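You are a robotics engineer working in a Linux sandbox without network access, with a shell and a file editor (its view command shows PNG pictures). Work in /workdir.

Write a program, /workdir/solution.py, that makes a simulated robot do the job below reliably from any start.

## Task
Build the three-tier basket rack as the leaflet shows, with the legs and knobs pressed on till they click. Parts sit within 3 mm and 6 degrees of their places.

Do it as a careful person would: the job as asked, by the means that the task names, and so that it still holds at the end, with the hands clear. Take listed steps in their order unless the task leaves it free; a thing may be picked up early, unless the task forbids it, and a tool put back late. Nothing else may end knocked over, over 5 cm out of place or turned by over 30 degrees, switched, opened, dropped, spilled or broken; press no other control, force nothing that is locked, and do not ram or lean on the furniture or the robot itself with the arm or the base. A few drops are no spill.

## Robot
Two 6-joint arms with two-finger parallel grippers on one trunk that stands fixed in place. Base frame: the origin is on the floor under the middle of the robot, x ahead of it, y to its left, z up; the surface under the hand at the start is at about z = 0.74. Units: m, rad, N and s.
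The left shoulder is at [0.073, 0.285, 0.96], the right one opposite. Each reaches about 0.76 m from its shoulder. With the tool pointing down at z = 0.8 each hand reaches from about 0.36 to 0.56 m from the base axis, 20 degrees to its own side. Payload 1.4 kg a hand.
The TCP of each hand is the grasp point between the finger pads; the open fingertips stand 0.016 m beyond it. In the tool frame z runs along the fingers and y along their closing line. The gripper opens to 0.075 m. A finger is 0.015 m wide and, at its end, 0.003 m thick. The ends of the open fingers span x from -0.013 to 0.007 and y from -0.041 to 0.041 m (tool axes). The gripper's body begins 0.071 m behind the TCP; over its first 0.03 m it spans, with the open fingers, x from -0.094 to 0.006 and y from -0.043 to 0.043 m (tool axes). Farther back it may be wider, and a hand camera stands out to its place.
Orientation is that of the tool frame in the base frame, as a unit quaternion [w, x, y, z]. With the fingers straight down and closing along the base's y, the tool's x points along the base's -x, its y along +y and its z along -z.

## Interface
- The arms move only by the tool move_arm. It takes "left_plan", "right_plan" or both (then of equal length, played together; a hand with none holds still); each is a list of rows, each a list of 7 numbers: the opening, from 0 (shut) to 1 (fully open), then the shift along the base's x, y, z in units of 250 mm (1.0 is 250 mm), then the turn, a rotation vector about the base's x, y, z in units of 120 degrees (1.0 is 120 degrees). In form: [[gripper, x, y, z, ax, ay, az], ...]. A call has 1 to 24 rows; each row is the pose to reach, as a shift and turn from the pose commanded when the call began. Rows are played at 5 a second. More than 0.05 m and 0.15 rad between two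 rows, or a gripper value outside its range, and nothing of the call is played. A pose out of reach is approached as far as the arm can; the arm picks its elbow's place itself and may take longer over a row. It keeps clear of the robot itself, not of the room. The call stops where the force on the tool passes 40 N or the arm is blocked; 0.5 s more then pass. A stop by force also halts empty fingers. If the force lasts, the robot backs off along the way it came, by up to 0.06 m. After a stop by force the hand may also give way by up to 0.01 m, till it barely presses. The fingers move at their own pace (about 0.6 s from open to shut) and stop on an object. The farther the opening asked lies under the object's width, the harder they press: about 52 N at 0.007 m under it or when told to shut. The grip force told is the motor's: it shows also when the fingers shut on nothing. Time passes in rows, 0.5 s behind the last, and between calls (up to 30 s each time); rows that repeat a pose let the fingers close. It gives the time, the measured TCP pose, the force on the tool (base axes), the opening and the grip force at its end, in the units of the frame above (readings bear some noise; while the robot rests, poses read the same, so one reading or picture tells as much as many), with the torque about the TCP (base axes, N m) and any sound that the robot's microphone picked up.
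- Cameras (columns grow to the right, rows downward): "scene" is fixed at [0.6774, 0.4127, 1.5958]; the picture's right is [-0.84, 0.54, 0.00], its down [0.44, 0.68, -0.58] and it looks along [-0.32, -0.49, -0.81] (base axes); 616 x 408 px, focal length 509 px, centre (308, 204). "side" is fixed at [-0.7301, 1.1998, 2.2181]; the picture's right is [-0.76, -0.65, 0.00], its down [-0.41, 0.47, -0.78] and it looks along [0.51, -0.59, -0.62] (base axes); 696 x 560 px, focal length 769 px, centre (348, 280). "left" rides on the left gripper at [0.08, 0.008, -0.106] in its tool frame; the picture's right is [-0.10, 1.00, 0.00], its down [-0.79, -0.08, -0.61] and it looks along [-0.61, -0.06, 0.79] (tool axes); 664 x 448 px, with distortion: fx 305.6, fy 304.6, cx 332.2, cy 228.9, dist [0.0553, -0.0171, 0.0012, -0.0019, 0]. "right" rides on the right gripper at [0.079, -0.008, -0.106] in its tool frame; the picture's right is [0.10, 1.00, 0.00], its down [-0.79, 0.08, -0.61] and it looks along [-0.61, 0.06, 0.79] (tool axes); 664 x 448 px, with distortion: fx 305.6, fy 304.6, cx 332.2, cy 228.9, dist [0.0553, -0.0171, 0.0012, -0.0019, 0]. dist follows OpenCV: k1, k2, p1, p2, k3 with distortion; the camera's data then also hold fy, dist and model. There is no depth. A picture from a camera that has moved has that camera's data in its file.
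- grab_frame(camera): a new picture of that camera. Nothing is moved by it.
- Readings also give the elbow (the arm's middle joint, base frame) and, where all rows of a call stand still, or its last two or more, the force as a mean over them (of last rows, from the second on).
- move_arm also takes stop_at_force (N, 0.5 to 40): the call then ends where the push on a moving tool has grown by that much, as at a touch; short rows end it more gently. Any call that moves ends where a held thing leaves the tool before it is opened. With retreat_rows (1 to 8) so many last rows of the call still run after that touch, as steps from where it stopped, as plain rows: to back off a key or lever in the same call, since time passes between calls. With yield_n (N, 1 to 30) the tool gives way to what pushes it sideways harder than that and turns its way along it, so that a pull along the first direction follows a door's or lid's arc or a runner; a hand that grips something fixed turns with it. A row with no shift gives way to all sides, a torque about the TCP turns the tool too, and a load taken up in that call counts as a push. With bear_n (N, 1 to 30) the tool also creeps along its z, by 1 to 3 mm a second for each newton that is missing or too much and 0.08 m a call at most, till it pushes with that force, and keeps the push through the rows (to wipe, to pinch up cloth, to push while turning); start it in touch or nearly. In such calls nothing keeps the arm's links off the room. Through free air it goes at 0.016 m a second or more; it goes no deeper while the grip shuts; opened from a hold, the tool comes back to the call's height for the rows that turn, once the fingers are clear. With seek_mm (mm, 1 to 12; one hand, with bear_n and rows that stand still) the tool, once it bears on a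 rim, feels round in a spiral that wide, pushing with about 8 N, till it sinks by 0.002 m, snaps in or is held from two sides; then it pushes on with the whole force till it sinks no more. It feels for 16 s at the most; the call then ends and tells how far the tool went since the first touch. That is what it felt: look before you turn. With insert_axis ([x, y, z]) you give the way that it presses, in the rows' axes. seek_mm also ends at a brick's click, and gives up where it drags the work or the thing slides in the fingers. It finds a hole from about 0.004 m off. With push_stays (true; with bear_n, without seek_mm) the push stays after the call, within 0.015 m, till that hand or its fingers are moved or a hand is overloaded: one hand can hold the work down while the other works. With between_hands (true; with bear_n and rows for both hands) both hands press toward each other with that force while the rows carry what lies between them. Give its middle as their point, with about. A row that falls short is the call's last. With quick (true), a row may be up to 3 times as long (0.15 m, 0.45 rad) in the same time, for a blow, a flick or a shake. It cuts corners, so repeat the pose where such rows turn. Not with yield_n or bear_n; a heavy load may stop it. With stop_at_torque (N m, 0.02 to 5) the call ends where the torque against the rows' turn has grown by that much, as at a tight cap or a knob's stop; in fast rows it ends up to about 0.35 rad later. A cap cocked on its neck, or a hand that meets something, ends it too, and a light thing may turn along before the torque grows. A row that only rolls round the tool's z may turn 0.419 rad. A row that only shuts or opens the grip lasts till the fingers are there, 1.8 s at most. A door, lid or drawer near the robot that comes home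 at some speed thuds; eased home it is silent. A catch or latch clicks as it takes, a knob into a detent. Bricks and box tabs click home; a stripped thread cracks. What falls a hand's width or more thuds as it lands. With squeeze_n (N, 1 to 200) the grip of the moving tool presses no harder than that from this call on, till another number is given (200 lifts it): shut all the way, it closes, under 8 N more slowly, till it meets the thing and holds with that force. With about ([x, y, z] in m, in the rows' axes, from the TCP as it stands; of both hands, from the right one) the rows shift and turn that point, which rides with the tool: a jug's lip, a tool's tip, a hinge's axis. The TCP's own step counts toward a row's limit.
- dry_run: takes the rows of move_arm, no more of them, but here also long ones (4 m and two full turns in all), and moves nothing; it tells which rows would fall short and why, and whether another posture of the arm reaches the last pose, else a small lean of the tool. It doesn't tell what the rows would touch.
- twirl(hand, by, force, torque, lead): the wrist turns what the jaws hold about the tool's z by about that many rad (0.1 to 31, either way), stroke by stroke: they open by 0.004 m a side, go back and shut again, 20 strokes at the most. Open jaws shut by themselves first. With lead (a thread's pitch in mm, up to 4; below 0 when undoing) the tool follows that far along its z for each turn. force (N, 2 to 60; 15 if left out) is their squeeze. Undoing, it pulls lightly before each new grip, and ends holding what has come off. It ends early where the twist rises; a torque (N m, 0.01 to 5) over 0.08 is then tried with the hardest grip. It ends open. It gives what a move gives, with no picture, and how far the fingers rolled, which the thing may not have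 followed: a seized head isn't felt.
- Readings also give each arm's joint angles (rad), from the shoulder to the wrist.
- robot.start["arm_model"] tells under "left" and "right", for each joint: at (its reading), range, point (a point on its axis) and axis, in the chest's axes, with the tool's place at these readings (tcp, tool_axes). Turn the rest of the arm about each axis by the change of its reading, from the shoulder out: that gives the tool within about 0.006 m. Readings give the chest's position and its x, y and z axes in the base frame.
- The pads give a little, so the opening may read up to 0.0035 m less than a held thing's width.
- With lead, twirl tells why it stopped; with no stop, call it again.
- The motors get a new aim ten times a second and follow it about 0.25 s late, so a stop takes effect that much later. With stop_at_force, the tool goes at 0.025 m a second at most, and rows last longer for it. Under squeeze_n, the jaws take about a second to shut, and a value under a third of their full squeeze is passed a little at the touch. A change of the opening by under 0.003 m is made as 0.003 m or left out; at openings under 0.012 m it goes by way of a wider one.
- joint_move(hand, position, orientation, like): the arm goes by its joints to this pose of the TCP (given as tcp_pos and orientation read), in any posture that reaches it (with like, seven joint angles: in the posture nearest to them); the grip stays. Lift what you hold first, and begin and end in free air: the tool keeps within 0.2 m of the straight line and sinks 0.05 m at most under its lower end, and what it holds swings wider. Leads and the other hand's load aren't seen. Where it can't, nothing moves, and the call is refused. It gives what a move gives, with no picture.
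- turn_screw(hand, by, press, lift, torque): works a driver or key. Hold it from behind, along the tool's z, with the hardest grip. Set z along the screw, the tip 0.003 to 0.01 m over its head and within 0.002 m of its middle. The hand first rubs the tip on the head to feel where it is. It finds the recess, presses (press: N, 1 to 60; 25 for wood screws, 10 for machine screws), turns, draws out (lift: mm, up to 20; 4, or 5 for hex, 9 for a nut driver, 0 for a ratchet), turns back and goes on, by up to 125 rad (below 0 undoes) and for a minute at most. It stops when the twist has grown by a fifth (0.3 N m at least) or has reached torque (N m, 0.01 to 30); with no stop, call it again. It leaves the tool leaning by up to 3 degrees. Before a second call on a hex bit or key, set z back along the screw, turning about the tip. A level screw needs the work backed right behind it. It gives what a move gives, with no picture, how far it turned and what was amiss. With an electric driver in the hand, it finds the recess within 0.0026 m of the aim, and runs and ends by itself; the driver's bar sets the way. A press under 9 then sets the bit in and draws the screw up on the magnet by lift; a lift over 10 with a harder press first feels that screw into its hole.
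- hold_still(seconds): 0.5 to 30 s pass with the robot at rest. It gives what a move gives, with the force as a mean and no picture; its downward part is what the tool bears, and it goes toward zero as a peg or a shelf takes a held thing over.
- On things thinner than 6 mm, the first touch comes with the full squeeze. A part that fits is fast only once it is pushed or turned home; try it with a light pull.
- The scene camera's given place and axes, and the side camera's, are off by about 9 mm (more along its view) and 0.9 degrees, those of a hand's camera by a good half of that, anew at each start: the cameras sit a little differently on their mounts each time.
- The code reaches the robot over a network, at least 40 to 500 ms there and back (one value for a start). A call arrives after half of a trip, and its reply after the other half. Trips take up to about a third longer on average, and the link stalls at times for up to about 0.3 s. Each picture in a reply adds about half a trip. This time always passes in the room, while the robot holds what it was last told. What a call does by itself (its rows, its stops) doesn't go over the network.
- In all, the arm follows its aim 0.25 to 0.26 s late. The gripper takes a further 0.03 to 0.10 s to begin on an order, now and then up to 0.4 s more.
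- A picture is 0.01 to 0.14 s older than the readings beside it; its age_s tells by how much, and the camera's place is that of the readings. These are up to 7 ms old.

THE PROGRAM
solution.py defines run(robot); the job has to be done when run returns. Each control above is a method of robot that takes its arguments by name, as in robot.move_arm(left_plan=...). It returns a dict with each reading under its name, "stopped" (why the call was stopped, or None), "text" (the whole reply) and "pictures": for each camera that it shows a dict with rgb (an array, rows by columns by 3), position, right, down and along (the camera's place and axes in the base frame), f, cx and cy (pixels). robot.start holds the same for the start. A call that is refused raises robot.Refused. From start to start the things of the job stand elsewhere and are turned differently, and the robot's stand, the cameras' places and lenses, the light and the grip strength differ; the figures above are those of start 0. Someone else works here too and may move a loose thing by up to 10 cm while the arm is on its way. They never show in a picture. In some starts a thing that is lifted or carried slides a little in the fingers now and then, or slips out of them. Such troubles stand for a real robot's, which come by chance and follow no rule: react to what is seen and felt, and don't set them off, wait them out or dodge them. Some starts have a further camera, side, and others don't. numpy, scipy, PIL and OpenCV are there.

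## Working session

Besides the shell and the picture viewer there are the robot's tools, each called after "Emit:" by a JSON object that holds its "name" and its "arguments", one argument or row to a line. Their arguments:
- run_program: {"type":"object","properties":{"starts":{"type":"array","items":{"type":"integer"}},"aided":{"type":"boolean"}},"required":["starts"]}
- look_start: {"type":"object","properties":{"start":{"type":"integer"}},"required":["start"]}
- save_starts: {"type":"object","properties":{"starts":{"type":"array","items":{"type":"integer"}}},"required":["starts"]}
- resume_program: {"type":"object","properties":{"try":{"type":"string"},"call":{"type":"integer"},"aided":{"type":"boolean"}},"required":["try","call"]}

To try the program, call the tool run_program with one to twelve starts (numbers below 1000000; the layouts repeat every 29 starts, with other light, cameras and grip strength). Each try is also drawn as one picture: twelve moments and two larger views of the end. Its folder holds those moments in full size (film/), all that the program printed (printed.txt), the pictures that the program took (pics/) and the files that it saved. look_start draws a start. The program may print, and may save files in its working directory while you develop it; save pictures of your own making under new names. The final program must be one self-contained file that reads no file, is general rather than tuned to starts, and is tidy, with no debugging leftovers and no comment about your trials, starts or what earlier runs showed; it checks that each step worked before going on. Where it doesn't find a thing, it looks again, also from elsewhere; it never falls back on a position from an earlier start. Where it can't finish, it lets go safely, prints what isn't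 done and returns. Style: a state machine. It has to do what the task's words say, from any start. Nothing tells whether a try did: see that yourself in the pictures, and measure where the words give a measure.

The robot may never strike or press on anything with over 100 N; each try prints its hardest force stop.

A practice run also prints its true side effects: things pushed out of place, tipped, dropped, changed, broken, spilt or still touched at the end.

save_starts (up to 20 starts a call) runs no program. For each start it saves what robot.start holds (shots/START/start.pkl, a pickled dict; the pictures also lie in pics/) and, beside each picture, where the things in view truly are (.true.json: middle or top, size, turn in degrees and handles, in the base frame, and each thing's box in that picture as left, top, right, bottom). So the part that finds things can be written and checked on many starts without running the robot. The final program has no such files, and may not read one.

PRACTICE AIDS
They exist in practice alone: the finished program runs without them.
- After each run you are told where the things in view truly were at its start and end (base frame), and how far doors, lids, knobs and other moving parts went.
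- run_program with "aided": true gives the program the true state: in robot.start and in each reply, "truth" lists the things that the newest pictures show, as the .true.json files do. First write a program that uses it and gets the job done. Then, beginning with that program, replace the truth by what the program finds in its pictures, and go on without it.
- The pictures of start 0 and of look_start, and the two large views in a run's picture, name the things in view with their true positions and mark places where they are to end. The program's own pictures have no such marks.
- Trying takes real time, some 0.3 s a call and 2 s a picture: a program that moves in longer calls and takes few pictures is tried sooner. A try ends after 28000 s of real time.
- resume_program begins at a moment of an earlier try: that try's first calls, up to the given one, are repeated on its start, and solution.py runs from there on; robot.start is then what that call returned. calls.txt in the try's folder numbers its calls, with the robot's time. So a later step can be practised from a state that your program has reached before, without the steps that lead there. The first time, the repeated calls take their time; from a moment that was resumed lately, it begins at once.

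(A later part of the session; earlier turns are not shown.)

```bash
cd /workdir && cat src/a_geom.py src/b_shape.py src/c_parts.py
```

```text
import itertools
import math
import re

import cv2
import numpy as np
from scipy import ndimage
from scipy.spatial import ConvexHull, cKDTree
from scipy.spatial.distance import cdist
from scipy.spatial.transform import Rotation

cv2.setNumThreads(1)
MM = 0.001
DEG = math.pi / 180
EX, EY, EZ = np.eye(3)


# ---------------------------------------------------------------- geometry

def unit(v):
    return v / np.maximum(np.linalg.norm(v, axis=-1, keepdims=True), 1e-12)


def cross(a, b):
    a, b = np.asarray(a), np.asarray(b)
    return np.stack([a[..., 1] * b[..., 2] - a[..., 2] * b[..., 1], a[..., 2] * b[..., 0] - a[..., 0] * b[..., 2],
                     a[..., 0] * b[..., 1] - a[..., 1] * b[..., 0]], -1)


def rot(v):
    """Rotation matrix of a rotation vector."""
    x, y, z = v
    angle = math.sqrt(x * x + y * y + z * z)
    if angle < 1e-12:
        return np.eye(3)
    k = np.array([[0, -z, y], [z, 0, -x], [-y, x, 0]]) / angle
    return np.eye(3) + math.sin(angle) * k + (1 - math.cos(angle)) * k @ k


def rotvec(r):
    """Rotation vector of a rotation matrix."""
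    v = np.array([r[2, 1] - r[1, 2], r[0, 2] - r[2, 0], r[1, 0] - r[0, 1]]) / 2
    s, c = math.sqrt(v @ v), (r[0, 0] + r[1, 1] + r[2, 2] - 1) / 2
    if s < 1e-6:
        return v if c > 0 else Rotation.from_matrix(r).as_rotvec()
    return v * (math.atan2(s, c) / s)


def pose(p=(0, 0, 0), r=None):
    t = np.eye(4)
    t[:3, 3] = p
    if r is not None:
        t[:3, :3] = r
    return t


def flat_pose(x, y, z, yaw):
    return pose((x, y, z), rot(EZ * yaw))


def inv(t):
    return pose(-t[:3, :3].T @ t[:3, 3], t[:3, :3].T)


def apply(t, points):
    return np.asarray(points) @ t[:3, :3].T + t[:3, 3]


def nudge(t, d):
    """Pose t shifted by d[:3] and turned about its own origin by d[3:], both in its parent's axes."""
    return pose(t[:3, 3] + d[:3], rot(d[3:]) @ t[:3, :3])


def gap(a, b):
    """The nudge that takes pose b to pose a."""
    return np.concatenate([a[:3, 3] - b[:3, 3], rotvec(a[:3, :3] @ b[:3, :3].T)])


def size_of(way):
    """The length of a nudge, a degree counting about as much as a millimetre."""
    return np.linalg.norm(way * [1, 1, 1, 0.05, 0.05, 0.05])


def yaw_of(t):
    return math.atan2(t[1, 0], t[0, 0])


def wrap(angle, period=2 * math.pi):
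    return (angle + period / 2) % period - period / 2


def angle_between(a, b):
    return math.atan2(np.linalg.norm(cross(a, b)), np.dot(a, b))


def turn_onto(a, b):
    """The least rotation that takes direction a to direction b."""
    return rot(unit(cross(a, b)) * angle_between(a, b))


def quaternion_pose(position, q):
    return pose(position, Rotation.from_quat([q[1], q[2], q[3], q[0]]).as_matrix())


def turns(angle, axis):
    """Rotation matrices about the x, y or z axis (0, 1, 2) for an array of angles."""
    r = np.zeros(np.shape(angle) + (3, 3))
    i, j = (axis + 1) % 3, (axis + 2) % 3
    r[..., axis, axis] = 1
    r[..., i, i] = r[..., j, j] = np.cos(angle)
    r[..., j, i] = np.sin(angle)
    r[..., i, j] = -r[..., j, i]
    return r


def poses(positions, rotations):
    t = np.zeros(np.broadcast_shapes(np.shape(positions)[:-1], np.shape(rotations)[:-2]) + (4, 4))
    t[..., :3, :3], t[..., :3, 3], t[..., 3, 3] = rotations, positions, 1
    return t
# ---------------------------------------------------------------- shapes

def ring(x, y, z, radius, count=16):
    a = np.arange(count) * 2 * math.pi / count
    return np.stack([x + radius * np.cos(a), y + radius * np.sin(a), np.full(count, float(z))], 1)


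class Shape:
    """A union of convex solids, upright cylinders and domes, with sample points on its edges (sizes in mm)."""

    def __init__(self, step=2.0):
        self.step = step
        self.hulls, self.cylinders, self.domes, self.pieces = [], [], [], []
        self.points, self.tangents, self.limbs = [], [], []

    def line(self, a, b):
        a, b = np.array(a, float), np.array(b, float)
        n = int(np.linalg.norm(b - a) / self.step)
        for k in range(n):
            self.points.append(a + (b - a) * (k + 0.5) / n)
            self.tangents.append(unit(b - a))

    def circle(self, x, y, z, radius):
        n = int(2 * math.pi * radius / self.step * 1.3)
        for a in np.arange(n) * 2 * math.pi / n:
            self.points.append([x + radius * math.cos(a), y + radius * math.sin(a), z])
            self.tangents.append([-math.sin(a), math.cos(a), 0])

    def hull(self, corners):
        corners = np.array(corners, float)
        planes = ConvexHull(corners).equations
        self.hulls.append(planes[np.unique(planes.round(4), axis=0, return_index=True)[1]])
        self.pieces.append(corners * MM)

    def prism(self, near, far, edges=True):
        self.hull(list(near) + list(far))
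        for k in range(len(near) if edges else 0):
            self.line(near[k - 1], near[k])
            self.line(far[k - 1], far[k])
            self.line(near[k], far[k])

    def box(self, xs, ys, zs, edges=True):
        plan = [(xs[0], ys[0]), (xs[1], ys[0]), (xs[1], ys[1]), (xs[0], ys[1])]
        self.prism([(x, y, zs[0]) for x, y in plan], [(x, y, zs[1]) for x, y in plan], edges)

    def cylinder(self, x, y, zs, radius, rims=(True, True)):
        self.cylinders.append((x, y, zs[0], zs[1], radius))
        self.pieces.append(np.vstack([ring(x, y, z, radius) for z in zs]) * MM)
        n = int((zs[1] - zs[0]) / self.step * 1.3)
        self.limbs += [(x, y, zs[0] + (zs[1] - zs[0]) * (k + 0.5) / n, radius) for k in range(n)]
        for z, rim in zip(zs, rims):
            if rim:
                self.circle(x, y, z, radius)

    def dome(self, z, radius, height):
        """An ellipsoid on the z axis."""
        self.domes.append((np.array([0, 0, z]) * MM, np.array([radius, radius, height]) * MM))
        self.pieces.append(np.vstack([ring(0, 0, z + height * math.sin(a), radius * math.cos(a))
                                      for a in np.arange(0, 81, 20) * DEG]) * MM)

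    def finish(self):
        most = max([len(h) for h in self.hulls], default=0)
        self.hulls = np.array([np.vstack([h] + [h[:1]] * (most - len(h))) * [1, 1, 1, MM] for h in self.hulls])
        self.cylinders = np.array(self.cylinders, float).reshape(-1, 5) * MM
        self.points = np.array(self.points, float).reshape(-1, 3) * MM
        self.tangents = np.array(self.tangents, float).reshape(-1, 3)
        self.limbs = np.array(self.limbs, float).reshape(-1, 4) * MM
        self.corners = np.vstack(self.pieces)
        self.low, self.high = self.corners.min(0), self.corners.max(0)
        self.middle = (self.low + self.high) / 2
        self.radius = np.linalg.norm(self.high - self.middle)
        return self

    def edges(self, eye):
        """Points and tangents of the sharp edges, and of the round surfaces' outlines as seen from eye."""
        points, tangents = [self.points], [self.tangents]
        if len(self.limbs):
            axis, radius = self.limbs[:, :3], self.limbs[:, 3:]
            to_eye = (eye - axis) * [1, 1, 0]
            cos = np.minimum(radius / np.maximum(np.linalg.norm(to_eye, axis=1, keepdims=True), 1e-6), 1)
            for side in (-1, 1):
                points.append(axis + radius * (unit(to_eye) * cos + side * cross(EZ, unit(to_eye)) * np.sqrt(1 - cos ** 2)))
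                tangents.append(np.tile(EZ, (len(axis), 1)))
        for centre, radii in self.domes:
            to_eye = (eye - centre) / radii
            cos, around = min(1 / np.linalg.norm(to_eye), 1), ring(0, 0, 0, 1, 70) @ turn_onto(EZ, to_eye).T
            points.append(centre + (unit(to_eye) * cos + around * math.sqrt(1 - cos * cos)) * radii)
            tangents.append(unit(cross(to_eye, around) * radii))
        return np.vstack(points), np.vstack(tangents)

    def in_sight(self, eye):
        """The edge points and tangents that the shape itself doesn't hide from eye."""
        points, tangents = self.edges(eye)
        ok = self.hit(eye, points - eye) > 1 - 0.0005 / np.linalg.norm(points - eye, axis=1)
        return points[ok], tangents[ok]

    def hit(self, eye, rays):
        """For each ray eye + t * ray, the least t at which it meets the shape (inf for none)."""
        first = np.full(len(rays), np.inf)
        to_middle = self.middle - eye
        miss = to_middle @ to_middle - (rays @ to_middle) ** 2 / (rays * rays).sum(1)
        near = np.flatnonzero(miss < self.radius ** 2)
        if not len(near):
            return first
        d = rays[near]
        best = np.full(len(d), np.inf)
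        with np.errstate(divide="ignore", invalid="ignore"):
            for planes in self.hulls:
                rate = planes[:, :3] @ d.T
                t = -(planes[:, :3] @ eye + planes[:, 3])[:, None] / rate
                enter, leave = np.where(rate < 0, t, 0).max(0), np.where(rate > 0, t, np.inf).min(0)
                best = np.where(enter < leave, np.minimum(best, enter), best)
            a = d[:, 0] ** 2 + d[:, 1] ** 2
            for x, y, z0, z1, radius in self.cylinders:
                ox, oy = eye[0] - x, eye[1] - y
                b = d[:, 0] * ox + d[:, 1] * oy
                root = np.sqrt(b * b - a * (ox * ox + oy * oy - radius * radius))
                t0, t1 = (z0 - eye[2]) / d[:, 2], (z1 - eye[2]) / d[:, 2]
                enter = np.maximum(np.maximum((-b - root) / a, np.minimum(t0, t1)), 0)
                leave = np.minimum((-b + root) / a, np.maximum(t0, t1))
                best = np.where(enter < leave, np.minimum(best, enter), best)
            for centre, radii in self.domes:
                o, e = (eye - centre) / radii, d / radii
                a, b = (e * e).sum(1), e @ o
                best = np.fmin(best, (-b - np.sqrt(b * b - a * (o @ o - 1))) / a)
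        first[near] = best
        return first

    def distance(self, points):
        """About how far each point lies outside the shape (below 0 inside)."""
        best = np.full(len(points), np.inf)
        for planes in self.hulls:
            depth = planes[:, :3] @ points.T + planes[:, 3:]
            most = depth.max(0)
            if len(planes) == 6:
                most = np.where(most > 0, np.sqrt((np.maximum(depth, 0) ** 2).sum(0)), most)
            best = np.minimum(best, most)
        for x, y, z0, z1, radius in self.cylinders:
            across = np.hypot(points[:, 0] - x, points[:, 1] - y) - radius
            along = np.maximum(z0 - points[:, 2], points[:, 2] - z1)
            best = np.minimum(best, np.where((across > 0) & (along > 0), np.hypot(across, along),
                                             np.maximum(across, along)))
        for centre, radii in self.domes:
            best = np.minimum(best, (np.linalg.norm((points - centre) / radii, axis=1) - 1) * radii[2])
        return best




# ---------------------------------------------------------------- the parts

TABLE = 0.74
HOLED = ("green", "yellow", "red", "blue", "black")
COLOURS = {  # tests on light, blueness, redness, and on the first two against the bench nearby
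    "green": lambda light, blue, red, lift, tint: [(0.15 * np.clip(light + 0.6, 0, 0.4) - red - 0.16) / 0.1,
                                                   (0.2 - blue - red * 0.2) / 0.1],
    "red": lambda light, blue, red, lift, tint: [(red - 0.45) / 0.15],
    "yellow": lambda light, blue, red, lift, tint: [(-blue - 0.5) / 0.2, (0.42 - red) / 0.08, (red + 0.1) / 0.08,
                                                    (-blue - 2.6 * red) / 0.1],
    "blue": lambda light, blue, red, lift, tint: [(blue - 0.45) / 0.15],
    "wood": lambda light, blue, red, lift, tint: [(-blue - 0.13) / 0.06, (red - 0.07) / 0.04, (0.5 - red) / 0.08,
                                                  (blue + 3.2 * red) / 0.08, (-blue - 0.6 * red) / 0.08],
    "black": lambda light, blue, red, lift, tint: [(2.4 * np.clip(blue, 0, 0.25) - light - 0.85) / 0.2, (blue + 0.24) / 0.08,
                                                   (0.5 - blue) / 0.1, (0.21 - np.abs(red + 0.03)) / 0.06],
    "white": lambda light, blue, red, lift, tint: [(tint - 0.032) / 0.02 + lift / 0.16, (0.16 - blue) / 0.03,
                                                   (0.085 - np.abs(red)) / 0.03, (light + 0.55) / 0.15,
                                                   (tint + 0.04) / 0.03],
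    "dark": lambda light, blue, red, lift, tint: [(-lift - 0.4) / 0.15],
    "bench": lambda light, blue, red, lift, tint: [(0.04 - np.abs(tint)) / 0.015, (0.05 - np.abs(red)) / 0.02,
                                                   (light + 0.7) / 0.15],
}


def basket_shape(post=10.9, deck=41.5, stud=5.4, top=53.6, wx=94.55, wy=64.55, wall=3.1, rim=41.9, floor=5.9):
    s = Shape(2.5)
    for i in (-1, 1):
        for j in (-1, 1):
            s.cylinder(i * 90, j * 60, (0, deck), post)
            s.cylinder(i * 90, j * 60, (deck, top - 1.2), stud)
            s.cylinder(i * 90, j * 60, (top - 1.2, top), stud - 1.2, (False, True))
        s.box((-90, 90), (i * wy, i * (wy - wall)), (1.8, rim))
        s.box((i * wx, i * (wx - wall)), (-60, 60), (1.8, rim))
        s.box((-5, 5), (i * 56, i * 62), (floor, 39), edges=False)
    s.box((wall - wx, wx - wall), (wall - wy, wy - wall), (1.8, floor))
    return s.finish()


def leg_shape(radius=10.0, body=59.7, stud=5.5, top=71.7, bevel=1.2):
    s = Shape(1.5)
    s.cylinder(0, 0, (0, body), radius)
    s.cylinder(0, 0, (body, top - bevel), stud, (True, False))
    s.circle(0, 0, 0, 7.2)
    s.cylinder(0, 0, (top - bevel, top), stud - bevel, (False, True))
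    return s.finish()


def knob_shape(radius=10.68, side=16.0, top=24.0):
    s = Shape(1.0)
    s.cylinder(0, 0, (0, side), radius, (True, False))
    s.dome(side, radius, top - side)
    return s.finish()


def divider_shape(half=60.6, thick=1.5, top=34.0, tab=46.0, tab_foot=22.0, tab_top=16.0):
    s = Shape(2.0)
    s.box((-half, half), (-thick, thick), (0, top), edges=False)
    grip = [(-tab_foot, top), (tab_foot, top), (tab_top, tab), (-tab_top, tab)]
    s.prism(*[[(x, y, z) for x, z in grip] for y in (-thick, thick)], edges=False)
    side = [(half, 0), (half, top), (tab_foot, top), (tab_top, tab)]
    outline = side + [(-x, z) for x, z in side[::-1]]
    for k, (x, z) in enumerate(outline):
        for y in (-thick, thick):
            s.line((x, y, z), (outline[k - 1][0], y, outline[k - 1][1]))
        s.line((x, -thick, z), (x, thick, z))
    return s.finish()


def holder_shape(half=67.8, wide=50.0, base=7.6, pitch=36.0, pocket=6.9, top=21.7, length=66.5):
    s = Shape(2.5)
    s.box((-half, half), (-wide, wide), (0, base))
    for y in (-pitch, 0, pitch):
        s.box((-length, length), (y - pocket, y + pocket), (base, top))
    return s.finish()


def cup_shape(half=29.0, deep=18.0, wall=3.0, rim=36.8, top=44.6, reach=25.1, lip=3.0, low=25.8, under=41.6):
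    s = Shape(2.0)
    s.box((-half, half), (-deep, wall - deep), (0, rim), edges=False)
    s.box((-half, half), (deep - wall, deep), (0, top), edges=False)
    for i in (-1, 1):
        s.box((i * half, i * (half - wall)), (-deep, deep), (0, rim), edges=False)
    s.box((-half, half), (-deep, deep), (0, wall), edges=False)
    s.box((-half, half), (deep - wall, reach), (under, top), edges=False)
    s.box((-half, half), (reach - lip, reach), (low, top), edges=False)
    side = [(-deep, rim), (-deep, 0), (deep, 0), (deep, under), (reach - lip, under), (reach - lip, low), (reach, low),
            (reach, top), (deep - wall, top), (deep - wall, rim)]
    for k, (y, z) in enumerate(side):
        for x in (-half, half):
            s.line((x, y, z), (x, *side[k - 1]))
        s.line((-half, y, z), (half, y, z)) if k < 9 else None
    inner = half - wall
    s.line((-inner, wall - deep, rim), (inner, wall - deep, rim))
    for x in (-inner, inner):
        s.line((x, wall - deep, rim), (x, deep - wall, rim))
    return s.finish()


# z, back, front, inner and outer face of a finger whose pad lies at y = 0 (tool axes, mm)
FINGER = np.array([(-62, -78.0, 7.7, 4.1, 26.2), (-50, -65.0, 7.56, 2.9, 21.28), (-40, -54.0, 7.45, 1.95, 17.18),
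                   (-30, -43.25, 7.34, 1.0, 13.09), (-20, -32.65, 7.23, 0, 8.99), (-13, -28.15, 7.15, 0, 6.24),
                   (-5, -23.05, 7.07, 0, 4.84), (3, -17.75, 6.98, 0, 3.5), (10, -11.35, 6.9, 0, 2.31),
                   (13.6, -8.2, 6.75, 0, 1.7)])


def finger_shape(side):
    s = Shape(1.0)
    cuts = [[(x, side * y, z) for x, y in ((back, inner), (back, outer), (front, outer), (front, inner))]
            for z, back, front, inner, outer in FINGER]
    for k, (near, far) in enumerate(zip(cuts, cuts[1:])):
        s.prism(near, far, edges=False)
        if 0 < k < 8:
            s.line(near[2], far[2])
        if k > 3:
            s.line(near[0], far[0])
    s.line(cuts[-1][2], cuts[-1][3])
    return s.finish()


def palm_shape():
    s = Shape()
    for y in range(-52, 52, 13):
        s.box((-92, 9), (y, y + 13), (-100, -62), edges=False)
    return s.finish()


def trunk_shape():
    s = Shape(50)
    s.box((-130, 170), (-440, 440), (760, 835), edges=False)
    s.cylinder(-50, 0, (830, 1600), 55)
    for side in (-1, 1):
        s.cylinder(60, side * 300, (830, 1000), 55)
    return s.finish()


FINGERS = {side: finger_shape(side) for side in (-1, 1)}
PALM = palm_shape()
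TRUNK = trunk_shape()
```

```bash
cd /workdir && cat src/d_vision.py
```

```text
# ---------------------------------------------------------------- vision

class Node:
    """A pose, given in its parent's axes or, without a parent, in the base frame."""

    def __init__(self, place, parent=None):
        self.place, self.parent = place, parent

    def world(self):
        return self.place if self.parent is None else self.parent.world() @ self.place

    def chain(self):
        return [self] + (self.parent.chain() if self.parent else [])

    def attach(self, parent):
        world = self.world()
        self.place, self.parent = world if parent is None else inv(parent.world()) @ world, parent


class Body(Node):
    """A shape of one colour at a pose."""

    def __init__(self, shape, colour, place, parent=None):
        super().__init__(place, parent)
        self.shape, self.colour = shape, colour


def sample(image, pixels):
    pixels = pixels.astype(np.float32)
    return cv2.remap(image, pixels[..., 0], pixels[..., 1], cv2.INTER_LINEAR, borderMode=cv2.BORDER_REPLICATE)


def disc(radius):
    return cv2.getStructuringElement(cv2.MORPH_ELLIPSE, (2 * radius + 1, 2 * radius + 1))


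def camera_pose(picture):
    axes = np.array([picture["right"], picture["down"], picture["along"]]).T
    return pose(picture["position"], Rotation.from_matrix(axes).as_matrix())


class View(Node):
    """One picture with its camera's pose and lens."""

    def __init__(self, picture, place, parent=None):
        super().__init__(place, parent)
        self.rgb = np.asarray(picture["rgb"], np.float32)
        self.height, self.width = self.rgb.shape[:2]
        self.focus = np.array([picture["f"], picture.get("fy", picture["f"])])
        self.centre = np.array([picture["cx"], picture["cy"]]) - 0.5
        self.lens = np.array(picture.get("dist", np.zeros(5)))
        self.open = np.ones((self.height, self.width), np.float32)
        self.table = np.array([150.0, 147.0, 128.0], np.float32)
        self.maps = {}

    def project(self, points):
        """Pixels of points given in the camera's axes."""
        z = np.maximum(points[..., 2], 1e-3)
        x, y = np.clip(points[..., 0] / z, -1.6, 1.6), np.clip(points[..., 1] / z, -1.6, 1.6)
        k1, k2, p1, p2, _ = self.lens
        r2 = x * x + y * y
        k = 1 + k1 * r2 + k2 * r2 * r2
        return np.stack([x * k + 2 * p1 * x * y + p2 * (r2 + 2 * x * x),
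                         y * k + p1 * (r2 + 2 * y * y) + 2 * p2 * x * y], -1) * self.focus + self.centre

    def ray(self, pixel):
        """The direction, in the base frame, in which a pixel looks."""
        d = np.append((pixel - self.centre) / self.focus, 1.0)
        for _ in range(4):
            d[:2] += (pixel - self.project(d)) / self.focus
        return self.world()[:3, :3] @ d

    def shown(self, points):
        """Pixels of points given in the camera's axes, and which of them lie in the free part of the picture."""
        pixels = self.project(points)
        ok = (points[..., 2] > 0.015) & (pixels > 3).all(-1) & (pixels < [self.width - 4, self.height - 4]).all(-1)
        at = pixels[ok].round().astype(int)
        ok[ok] = self.open[at[:, 1], at[:, 0]] > 0
        return pixels, ok

    def silhouette(self, shape, place, scale=1.0, origin=(0, 0), size=None):
        """The mask that a shape at a pose in the base frame covers, in a scaled window of the picture."""
        mask = np.zeros(size or (self.height, self.width), np.uint8)
        points = apply(inv(self.world()) @ place, shape.corners)
        pixels = ((self.project(points) - origin + 0.5) * scale - 0.5) * 16
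        start = 0
        for piece in shape.pieces:
            part = slice(start, start + len(piece))
            start += len(piece)
            if points[part, 2].max() > 0.015:
                cv2.fillConvexPoly(mask, cv2.convexHull(pixels[part].astype(np.int32)), 1, cv2.LINE_8, 4)
        return mask

    def cover(self, bodies, margin):
        """Leave out what these bodies hide."""
        for body in bodies:
            self.open[cv2.dilate(self.silhouette(body.shape, body.world()), disc(margin)) > 0] = 0

    def cover_balls(self, centres, radii):
        for centre, radius in zip(apply(inv(self.world()), centres), radii):
            sin = min(radius / np.linalg.norm(centre), 0.99)
            rim = ring(0, 0, math.sqrt(1 - sin * sin), sin) @ turn_onto(EZ, centre).T
            if rim[:, 2].max() > 0.5:
                cv2.fillConvexPoly(self.open, cv2.convexHull(self.project(rim).astype(np.int32)), 0)

    def point_at(self, pixel, z):
        """Where a pixel's ray meets the level z, or None."""
        eye, ray = self.world()[:3, 3], self.ray(np.asarray(pixel, float))
        return eye + ray * (z - eye[2]) / ray[2] if ray[2] * (z - eye[2]) > 1e-3 else None

    def table_colour(self):
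        """The most common colour where the bench should be, or None if too little of it shows."""
        x, y = np.meshgrid(np.arange(0.26, 0.62, 0.005), np.arange(-0.5, 0.4, 0.005))
        grid = np.stack([x.ravel(), y.ravel(), np.full(x.size, TABLE)], 1)
        pixels, ok = self.shown(apply(inv(self.world()), grid))
        if ok.sum() < 800:
            return None
        colours = np.log(sample(cv2.GaussianBlur(self.rgb, (0, 0), 1), pixels[ok][None])[0] + 3)
        hues = colours - colours.mean(1, keepdims=True)
        hue = np.array([0.05, 0.04, -0.09])
        for limit in (0.15, 0.08, 0.04, 0.03):
            near = np.linalg.norm(hues - hue, axis=1) < limit
            if near.sum() < 300:
                return None
            hue = np.median(hues[near], 0)
        return np.exp(np.median(colours[near], 0)) - 3

    def channels(self):
        """Light, blueness and redness, all 0 for the bench's colour, and the first two for the bench nearby."""
        if "channels" not in self.maps:
            r, g, b = cv2.split(np.log(cv2.GaussianBlur(self.rgb, (0, 0), 0.8) / self.table + 0.06) - 0.058)
            light, blue, red = (r + g + b) / 3, b - (r + g) / 2, r - g
            small = [cv2.resize(c, None, fx=0.25, fy=0.25, interpolation=cv2.INTER_AREA)
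                     for c in (light, blue, red, self.open)]
            local = [np.zeros_like(small[0])] * 2
            for limit in (0.045, 0.03, 0.022):
                bench = ((np.abs(small[1] - local[1]) < limit) & (np.abs(small[2]) < 0.04) & (small[3] > 0.9)
                         & (np.abs(small[0] - local[0]) < 8 * limit)).astype(np.float32)
                weight = cv2.GaussianBlur(bench, (0, 0), 6) + 0.02
                local = [cv2.GaussianBlur(c * bench, (0, 0), 6) / weight for c in small[:2]]
            self.maps["channels"] = [light, blue, red] + [cv2.resize(c, (self.width, self.height)) for c in local]
        return self.maps["channels"]

    def likeness(self, colour):
        """For each pixel, from -1 to 1, how much it looks like that colour; 0 where it is covered."""
        if colour not in self.maps:
            light, blue, red, local_light, local_blue = self.channels()
            tests = COLOURS[colour](light, blue, red, light - local_light, blue - local_blue)
            like = np.clip(np.minimum.reduce(tests), -1, 1)
            if colour in HOLED:
                _, labels, stats, _ = cv2.connectedComponentsWithStats((like < 0.3).astype(np.uint8), connectivity=4)
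                like[(stats[:, 4] < 150)[labels]] = 1
            self.maps[colour] = like
        return self.maps[colour] * self.open

    def edge_field(self):
        """For each pixel, the way that an edge nearby runs: its strength times cosine and sine of twice its angle."""
        gx, gy = (cv2.Sobel(cv2.GaussianBlur(self.rgb, (0, 0), 0.7), cv2.CV_32F, *order) / 8 for order in ((1, 0), (0, 1)))
        field = np.dstack([(gx * gx - gy * gy).sum(2), 2 * (gx * gy).sum(2)])
        return cv2.GaussianBlur(field * (self.open / (np.linalg.norm(field, axis=2) + 50))[..., None], (0, 0), 1.2)

    def scan(self, bodies, others, node, nudges, spread):
        """Move the node that the bodies ride on by the likely nudge that lays most of their edges on the picture's."""
        outlines = [self.outline(body, others) for body in bodies]
        points = np.vstack([apply(inv(node.world()) @ body.world(), o[0]) for body, o in zip(bodies, outlines)])
        every = len(points) // 400 + 1
        points, (nx, ny) = points[::every], np.vstack([o[2] for o in outlines])[::every].T
        if len(points):
            places = poses(node.place[:3, 3] + nudges[:, :3], Rotation.from_rotvec(nudges[:, 3:]).as_matrix() @ node.place[:3, :3])
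            cameras = inv(self.world()) @ node.world() @ inv(node.place) @ places
            field, ways, scores = self.edge_field(), np.stack([nx * nx - ny * ny, 2 * nx * ny], 1), []
            for chunk in np.array_split(cameras, len(cameras) // 1000 + 1):
                pixels = self.project(points @ np.swapaxes(chunk[:, :3, :3], 1, 2) + chunk[:, None, :3, 3])
                scores.append((sample(field, pixels) * ways).sum(2).mean(1))
            node.place = places[(np.concatenate(scores) - 0.02 * np.log1p(((nudges / spread) ** 2).sum(1))).argmax()]

    def may_hide(self, body, behind):
        a, b = (apply(x.world(), x.shape.middle) - self.world()[:3, 3] for x in (body, behind))
        halves = [math.asin(min(x.shape.radius / math.sqrt(v @ v), 1)) for x, v in ((body, a), (behind, b))]
        return a @ b > math.cos(sum(halves)) * math.sqrt((a @ a) * (b @ b))

    def unhidden(self, body, points, others):
        """Which points, given in a body's axes, none of the others hides."""
        eye, ok = apply(inv(body.world()), self.world()[:3, 3]), np.ones(len(points), bool)
        for other in others:
            if other is not body and self.may_hide(other, body):
                into = inv(other.world()) @ body.world()
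                ok &= other.shape.hit(apply(into, eye), (points - eye) @ into[:3, :3].T) > 1
        return ok

    def outline(self, body, others):
        """The body's visible edge points: in its own axes, as pixels, their outward normals, and which are outline."""
        relative = inv(self.world()) @ body.world()
        eye = inv(relative)[:3, 3]
        points, tangents = body.shape.in_sight(eye)
        ok = self.shown(apply(relative, points))[1]
        points, tangents = points[ok], tangents[ok]
        rays = points - eye
        aside = unit(cross(rays, tangents)) * (1.5 / self.focus[0] * np.linalg.norm(rays, axis=1))[:, None]
        free, free_back = np.isinf(body.shape.hit(eye, rays + aside)), np.isinf(body.shape.hit(eye, rays - aside))
        aside[free_back] *= -1
        ok = self.unhidden(body, np.vstack([points - 1.5 * aside, points + 1.5 * aside]), others).reshape(2, -1).all(0)
        points, tangents, aside = points[ok], tangents[ok], aside[ok]
        pixels = self.project(apply(relative, points))
        normals = unit(self.project(apply(relative, points + 1e-4 * tangents)) - pixels)[:, ::-1] * [-1, 1]
        normals *= np.sign((normals * (self.project(apply(relative, points + aside)) - pixels)).sum(1))[:, None]
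        return points, pixels, normals, (free ^ free_back)[ok]

    def colour_edges(self, colour, pixels, normals, reach):
        """Along each normal: how far out the colour ends, and a weight."""
        steps = np.arange(-reach - 4.0, reach + 4.1)
        line = pixels[:, None] + normals[:, None] * steps[:, None]
        inside = (line > 0).all(-1) & (line < [self.width - 1, self.height - 1]).all(-1)
        total = np.cumsum(sample(self.likeness(colour), line) * inside, 1)
        score = np.minimum(total[:, 4:-4] - total[:, :-8], total[:, 4:-4] - total[:, 8:]) / 4
        steps = steps[4:-4] + 0.5
        best = (score - 0.3 * np.abs(steps) / reach).argmax(1)
        return steps[best], 1.0 * (score[np.arange(len(best)), best] > 0.3)

    def sharp_edges(self, pixels, normals, reach):
        """Along each normal: how far out the strongest nearby edge lies, and a weight."""
        steps = np.arange(-reach - 1, reach + 1.1, 0.5)
        line = pixels[:, None] + normals[:, None] * steps[:, None]
        along = (normals[:, ::-1] * [-1, 1])[:, None]
        colours = sum(sample(self.rgb, line + k * along) for k in (-1, 0, 1)) / 3
        slope, steps = np.linalg.norm(colours[:, 2:] - colours[:, :-2], axis=2), steps[1:-1]
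        peak = (slope[:, 1:-1] >= slope[:, 2:]) & (slope[:, 1:-1] > slope[:, :-2])
        best = (slope[:, 1:-1] * peak * np.exp(-0.5 * (steps[1:-1] / reach) ** 2)).argmax(1)
        rows = np.arange(len(best))
        before, top, after = (slope[rows, best + k] for k in range(3))
        shift = np.clip(0.25 * (before - after) / np.minimum(before - 2 * top + after, -1e-6), -0.5, 0.5)
        return steps[best + 1] + shift, np.clip(top / 30, 0, 1) * (peak[rows, best] & (top > 8))


class Match:
    """A body's edges in one view, and where the picture has them."""

    def __init__(self, view, body, others, coarse):
        self.view, self.body, self.coarse = view, body, coarse
        self.points, _, self.normals, self.outer = view.outline(body, others)
        if coarse:
            self.points, self.normals, self.outer = (a[self.outer] for a in (self.points, self.normals, self.outer))
        self.found = self.weights = None

    def in_camera(self):
        return apply(inv(self.view.world()) @ self.body.world(), self.points)

    def search(self, reach):
        pixels = self.view.project(self.in_camera())
        if self.coarse:
            offsets, weights = self.view.colour_edges(self.body.colour, pixels, self.normals, reach)
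        else:
            offsets, weights = self.view.sharp_edges(pixels, self.normals, reach)
        self.found, self.weights = pixels + self.normals * offsets[:, None], weights * np.where(self.outer, 1, 0.5)

    def errors(self):
        return ((self.found - self.view.project(self.in_camera())) * self.normals).sum(1)

    def slopes(self, free):
        """How each edge point moves along its normal with a nudge of each free node."""
        seen, world = self.in_camera(), apply(self.body.world(), self.points)
        pull = np.c_[self.normals, -(self.normals * seen[:, :2]).sum(1) / seen[:, 2]]
        pull = (pull * (self.view.focus[0] / seen[:, 2:])) @ self.view.world()[:3, :3].T
        slopes = np.zeros((len(seen), len(free), 6))
        for k, node in enumerate(free):
            sign = (node in self.body.chain()) - (node in self.view.chain())
            if sign:
                axes = node.parent.world()[:3, :3] if node.parent else np.eye(3)
                slopes[:, k] = sign * np.c_[pull @ axes, cross(world - node.world()[:3, 3], pull) @ axes]
        return slopes.reshape(len(seen), -1)


class Fit:
    """Moves the free nodes ({node: six standard deviations}) till the bodies' edges lie on the pictures' edges."""

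    def __init__(self, views, free, bodies, others=(), reach=8):
        self.free, self.priors = list(free), [node.place for node in free]
        self.stiffness = 1 / np.concatenate([np.asarray(free[node], float) for node in free]) ** 2
        self.information = np.diag(self.stiffness)
        stages = [(r, r) for r in (30, 20, 12, 7, 4) if r <= reach] + [(2.5, 2), (1.5, 1.5)]
        for stage in stages:
            self.matches = [Match(view, body, list(bodies) + list(others), stage[0] > 3)
                            for view in views for body in bodies]
            self.matches = [m for m in self.matches if len(m.points)]
            for r in stage:
                for match in self.matches:
                    match.search(r)
                for share in (0.8, 0.6, 0.5) if r > 3 else (0.5, 0.4, 0.3):
                    self.step(r * share, 1 / max(r / 2, 1) ** 2)

    def step(self, scale, trust):
        self.information = np.diag(self.stiffness)
        push = -self.stiffness * np.concatenate([gap(n.place, p) for n, p in zip(self.free, self.priors)])
        for match in self.matches:
            errors, slopes = match.errors(), match.slopes(self.free)
            weights = trust * match.weights / (1 + (errors / scale) ** 2) ** 2
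            self.information += slopes.T @ (slopes * weights[:, None])
            push += slopes.T @ (weights * errors)
        for node, d in zip(self.free, np.linalg.solve(self.information, push).reshape(-1, 6)):
            node.place = nudge(node.place, d)

    def spread(self, node):
        """The covariance of a free node's pose."""
        k = 6 * self.free.index(node)
        return np.linalg.inv(self.information)[k:k + 6, k:k + 6]
```

```bash
cd /workdir && cat src/g_find.py
```

```text
# ---------------------------------------------------------------- finding parts in a picture

BENCH_LOW, BENCH_HIGH = np.array([0.19, -0.78]), np.array([0.87, 0.62])
MADE_OUT = 0.55
UNUSUAL = 0.09


def loose(shift, turn, lift=0.7 * MM, lean=0.2 * DEG):
    """Standard deviations of a pose that is free mostly in the plane."""
    return np.array([shift, shift, lift, lean, lean, turn])


class Evidence:
    """How well one picture bears out a body at its pose."""

    def __init__(self, view, body, others):
        match = Match(view, body, others, False)
        self.shown = self.edges = self.fill = self.spill = self.score = 0.0
        if match.outer.sum() < 12:
            return
        relative = inv(view.world()) @ body.world()
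        self.shown = len(match.points) / max(len(body.shape.in_sight(inv(relative)[:3, 3])[0]), 1)
        match.search(1.5)
        self.edges = np.average((np.abs(match.errors()) < 1.0) & (match.weights > 0), weights=0.4 + 0.6 * match.outer)
        pixels, normals = view.project(match.in_camera())[match.outer], match.normals[match.outer]
        like = view.likeness(body.colour)
        self.fill = (sample(like, pixels[:, None] - normals[:, None] * [[2], [3.5], [5]]) > 0).any(1).mean()
        self.spill = (sample(like, pixels[:, None] + normals[:, None] * [[2.5], [4]]) > 0.3).all(1).mean()
        self.score = 0.6 * self.edges + 0.4 * self.fill - 0.5 * self.spill + 0.08 * (body.kind is HOLDER)


def lattice(*steps):
    """Nudges on a grid, given by (largest, step) in mm or degrees for each of the six axes, or 0 for none."""
    ticks = [np.arange(-step[0], step[0] + 0.01, step[1]) if step else [0.0] for step in steps]
    return np.stack(np.meshgrid(*ticks), -1).reshape(-1, 6) * ([MM] * 3 + [DEG] * 3)


def locate(view, bodies, free, others, searches, least=MADE_OUT):
    """Fit the bodies in several ways from the same start, and keep the fit that bears the first of them out best. A
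    search is a reach in pixels, or a lattice of nudges to be tried on the first free node."""
    nodes, best = list(free), None
    priors = [node.place for node in nodes]
    for search in searches:
        spreads, reach = dict(free), search
        if not np.isscalar(search):
            spreads[nodes[0]], reach = np.maximum(free[nodes[0]], search.max(0) / 3), 3
            view.scan(bodies, others, nodes[0], search, spreads[nodes[0]])
        Fit([view], spreads, bodies, others, reach)
        seen = Evidence(view, bodies[0], others)
        if not best or seen.edges > best[0].edges + 0.04:
            best = seen, [node.place for node in nodes]
        for node, prior in zip(nodes, priors):
            node.place = prior
        if best[0].edges > 0.76:
            break
    for node, place in zip(nodes, best[1] if best[0].edges >= least else priors):
        node.place = place
    return best[0]


LEG_SIDES = np.vstack([ring(0, 0, z * MM, (10 if z < 60 else 5.5) * MM, 14) for z in range(2, 72, 4)])
LEG_MOUTH = np.vstack([ring(0, 0, 0, radius * MM, 8) for radius in (1.5, 3.5)])
ROLLS = lattice((24, 2), (4, 4 / 3), 0, 0, 0, (8, 4))
NUDGES = lattice((4, 1), (4, 1), 0, 0, 0, (6, 2))


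def shading(view, leg, others, nudges):
    """The poses of a lying leg for nudges along, across and round it, and how well the picture has each white on
    top, dark in the socket and not white beyond its outline."""
    eye = apply(inv(leg.place), view.world()[:3, 3])
    top = LEG_SIDES[unit(LEG_SIDES * [1, 1, 0]) @ leg.place[2, :3] > 0.4]
    top = top[(leg.shape.hit(eye, top - eye) > 1 - 1.5 * MM / np.linalg.norm(eye)) & view.unhidden(leg, top, others)]
    top = top[view.shown(apply(inv(view.world()) @ leg.place, top))[1]]
    rim, _, normals, outer = view.outline(leg, others)
    frame = flat_pose(*leg.middle(), math.atan2(leg.place[1, 2], leg.place[0, 2]))
    places = frame @ poses(nudges[:, :3], turns(nudges[:, 5], 2)) @ inv(frame) @ leg.place
    if len(top) < 8 or outer.sum() < 16:
        return places, np.zeros(len(places))
    cameras = inv(view.world()) @ places

    def share(colour, points, aside=0):
        pixels = view.project(points @ np.swapaxes(cameras[:, :3, :3], 1, 2) + cameras[:, None, :3, 3]) + aside
        return (1 + sample(view.likeness(colour), pixels).mean(1)) / 2

    socket, stud = np.clip(np.array([-1, 1]) * unit(eye)[2] / 2 - 0.1, 0, 0.25)
    return places, (share("white", top) - share("white", rim[outer][::2], 2 * normals[outer][::2])
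                    - socket * (1 - share("dark", LEG_MOUTH)) - stud * share("dark", LEG_MOUTH + leg.shape.high * EZ))


def settle(view, part, others, free, searches):
    """Fit a loose part to a picture. A lying leg has too faint an outline, and is fitted by its shading, both ways round."""
    if part.kind is not LEG or abs(part.place[2, 2]) > 0.5:
        return locate(view, [part] + part.contents, free, others, searches, 0)
    fits, priors = [], [node.place for node in free]
    for turn in (0, math.pi):
        part.place = pose(part.middle()) @ flat_pose(0, 0, 0, turn) @ pose(-part.middle()) @ part.place
        for _ in range(2):
            places, scores = shading(view, part, others, ROLLS)
            part.place = places[(scores - 0.1 * np.abs(ROLLS) @ [1, 1, 0, 0, 0, 0.05]).argmax()]
        seen = locate(view, [part], {**free, part: np.minimum(free[part], loose(2 * MM, 3 * DEG))}, others, (3, NUDGES), 0)
        seen.score = 0.35 * seen.edges + 0.65 * shading(view, part, others, np.zeros((1, 6)))[1][0]
        fits.append((seen, [node.place for node in free]))
        for node, prior in zip(free, priors):
            node.place = prior
    margin = 0.01 + 0.25 * (1 - fits[1][0].score) * (part.trust() > 0.2)
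    seen, places = fits[int(fits[1][0].score > fits[0][0].score + margin)]
    for node, place in zip(free, places):
        node.place = place
    return seen


def unexplained(view, colour, known):
    """The likeness to a colour, without what the known bodies account for or may hide."""
    like = view.likeness(colour)
    for body in known:
        mask = view.silhouette(body.shape, body.world())
        if body.colour == colour:
            like[cv2.dilate(mask, disc(3)) > 0] = 0
        else:
            like[(mask > 0) & (like < 0)] *= 0.3
    return like


class Blob:
    """A patch of one colour, in a window of the picture that is scaled to suit a kind of part."""

    def __init__(self, view, kind, like, mask, floor):
        self.view, self.kind, self.floor = view, kind, floor
        self.centre = np.array([columns.mean(), rows.mean()])
        self.point = view.point_at(self.centre, floor + min(kind.shape.middle[2], 0.02))
        if self.point is None or (self.point[:2] < BENCH_LOW).any() or (self.point[:2] > BENCH_HIGH).any():
            self.point = None
            return
        seen = apply(inv(view.world()), self.point)
        reach = kind.shape.radius * view.focus[0] * np.linalg.norm(seen) / seen[2] ** 2
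        self.scale, self.rim = min(1.0, 36 / reach), disc(int(min(reach, 36) / 6) + 1)
        self.area = len(rows) * self.scale ** 2
        self.low = np.array([columns.min(), rows.min()]) - 1.5 * reach
        size = ((np.array([columns.max(), rows.max()]) + 1.5 * reach - self.low) * self.scale).astype(int)
        near = np.where(cv2.dilate(mask, disc(3)) > 0, like, np.minimum(like, 0))
        to_window = np.c_[np.eye(2) * self.scale, (0.5 - self.low) * self.scale - 0.5]
        self.like, self.unlike = (cv2.warpAffine(cv2.blur(np.maximum(sign * near, 0), (round(1 / self.scale),) * 2),
                                                 to_window, tuple(int(n) for n in size)) for sign in (1, -1))

    def drawn(self, place):
        return self.view.silhouette(self.kind.shape, place, self.scale, self.low, self.like.shape)

    def slid(self, place, start, end):
        """The pose slid along its floor as from one pixel to another."""
        start, end = (self.view.point_at(pixel, self.point[2]) for pixel in (start, end))
        return None if start is None or end is None else pose(end - start) @ place

    def guess(self, rest, yaw):
        """The pose of this rest and yaw whose silhouette overlaps the patch best, and that overlap."""
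        place = flat_pose(self.point[0], self.point[1], self.floor, yaw) @ rest
        for _ in range(2):
            mask = self.drawn(place)
            m = cv2.moments(mask * (self.like + self.unlike + 0.05))
            if m["m00"] < 3 or self.area < 0.15 * m["m00"]:
                return 0.0, place
            centre = self.low + np.array([m["m10"], m["m01"]]) / m["m00"] / self.scale
            place = self.slid(place, centre, self.centre)
            if place is None:
                return 0.0, place
        mask = self.drawn(place)
        wide = cv2.dilate(mask, self.rim)
        x, y, w, h = cv2.boundingRect(wide)
        if w < 3:
            return 0.0, place
        mask, wide = (a[y:y + h, x:x + w].astype(np.float32) for a in (mask, wide))
        inside, wrong, whole = (cv2.matchTemplate(a, b, cv2.TM_CCORR)
                                for a, b in ((self.like, mask), (self.unlike, mask), (self.like, wide)))
        overlap = inside / (whole + wrong + 0.2 * (mask.sum() - inside - wrong) + 1)
        _, best, _, at = cv2.minMaxLoc(overlap)
        place = self.slid(place, self.centre, self.centre + (np.array(at) - [x, y]) / self.scale)
        return (0.0 if place is None else best), place

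    def guesses(self, rests):
        if self.point is None:
            return []
        return [self.guess(rest, yaw) for rest in rests
                for yaw in np.arange(0, 2 * math.pi / (self.kind.fold if abs(rest[2, 2]) > 0.99 else 1), 15 * DEG)]


def floor_under(view, mask, known):
    """The level of the basket's floor, or else the bench, on which a patch of the picture lies."""
    pixel, floors = np.argwhere(mask).mean(0)[::-1], [TABLE]
    for basket in known:
        if basket.kind is BASKET and basket.world()[2, 2] > 0.99:
            floor = basket.world()[2, 3] + FLOOR
            point = view.point_at(pixel, floor + 8 * MM)
            if point is not None and (np.abs(apply(inv(basket.world()), point)[:2]) < POSTS[-1, :2]).all():
                floors.append(floor)
    return max(floors)


def find(view, kind, colour, known, rests=None, free=None, least=0.7, level=TABLE):
    """The parts of a kind that a picture shows besides the known bodies, best first."""
    found = []
    like = unexplained(view, colour, known)
    if kind is HOLDER:
        like = np.maximum(like, cv2.morphologyEx(np.minimum(like, 1), cv2.MORPH_CLOSE, disc(14)))
    solid = cv2.morphologyEx((like > 0.3).astype(np.uint8), cv2.MORPH_CLOSE, disc(1))
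    count, labels, stats, _ = cv2.connectedComponentsWithStats(solid)
    blobs = [(labels == k).astype(np.uint8) for k in range(1, count) if stats[k, 4] > 40]
    while blobs:
        blob = blobs.pop()
        floor = level if kind in (BASKET, HOLDER) else floor_under(view, blob, known)
        options = Blob(view, kind, like, blob, floor).guesses(rests or kind.rests)
        options.sort(key=lambda option: -option[0])
        tried, best = [], None
        for score, place in options:
            if score < max(0.4, options[0][0] - 0.18) or len(tried) == 4:
                break
            if any(kind.alike(place, other) for other in tried):
                continue
            tried.append(place)
            part = Part(kind, colour, place)
            seen = settle(view, part, known + found + part.contents, {part: loose(0.01, 0.2) if free is None else free},
                          (12 if kind.shape.radius > 0.04 else 7,))
            part.score = seen.score - 0.1 * (1 - seen.shown) - UNUSUAL * kind.tipped(place)
            if seen.shown > 0.4 and part.score > (best.score if best else least):
                part.distance = np.linalg.norm(part.middle() - view.world()[:3, 3]) / seen.shown ** 0.5
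                part.place, best = kind.level(part.place, place) if free is None else part.place, part
        if best:
            found.append(best)
            taken = cv2.dilate(view.silhouette(kind.shape, best.place), disc(2)) > 0
            like[taken] = 0
            if (blob[taken] > 0).any() and blob[~taken].sum() > 0.25 * blob[taken].sum():
                blobs.append(blob * ~taken)
    return sorted(found, key=lambda part: -part.score)
```

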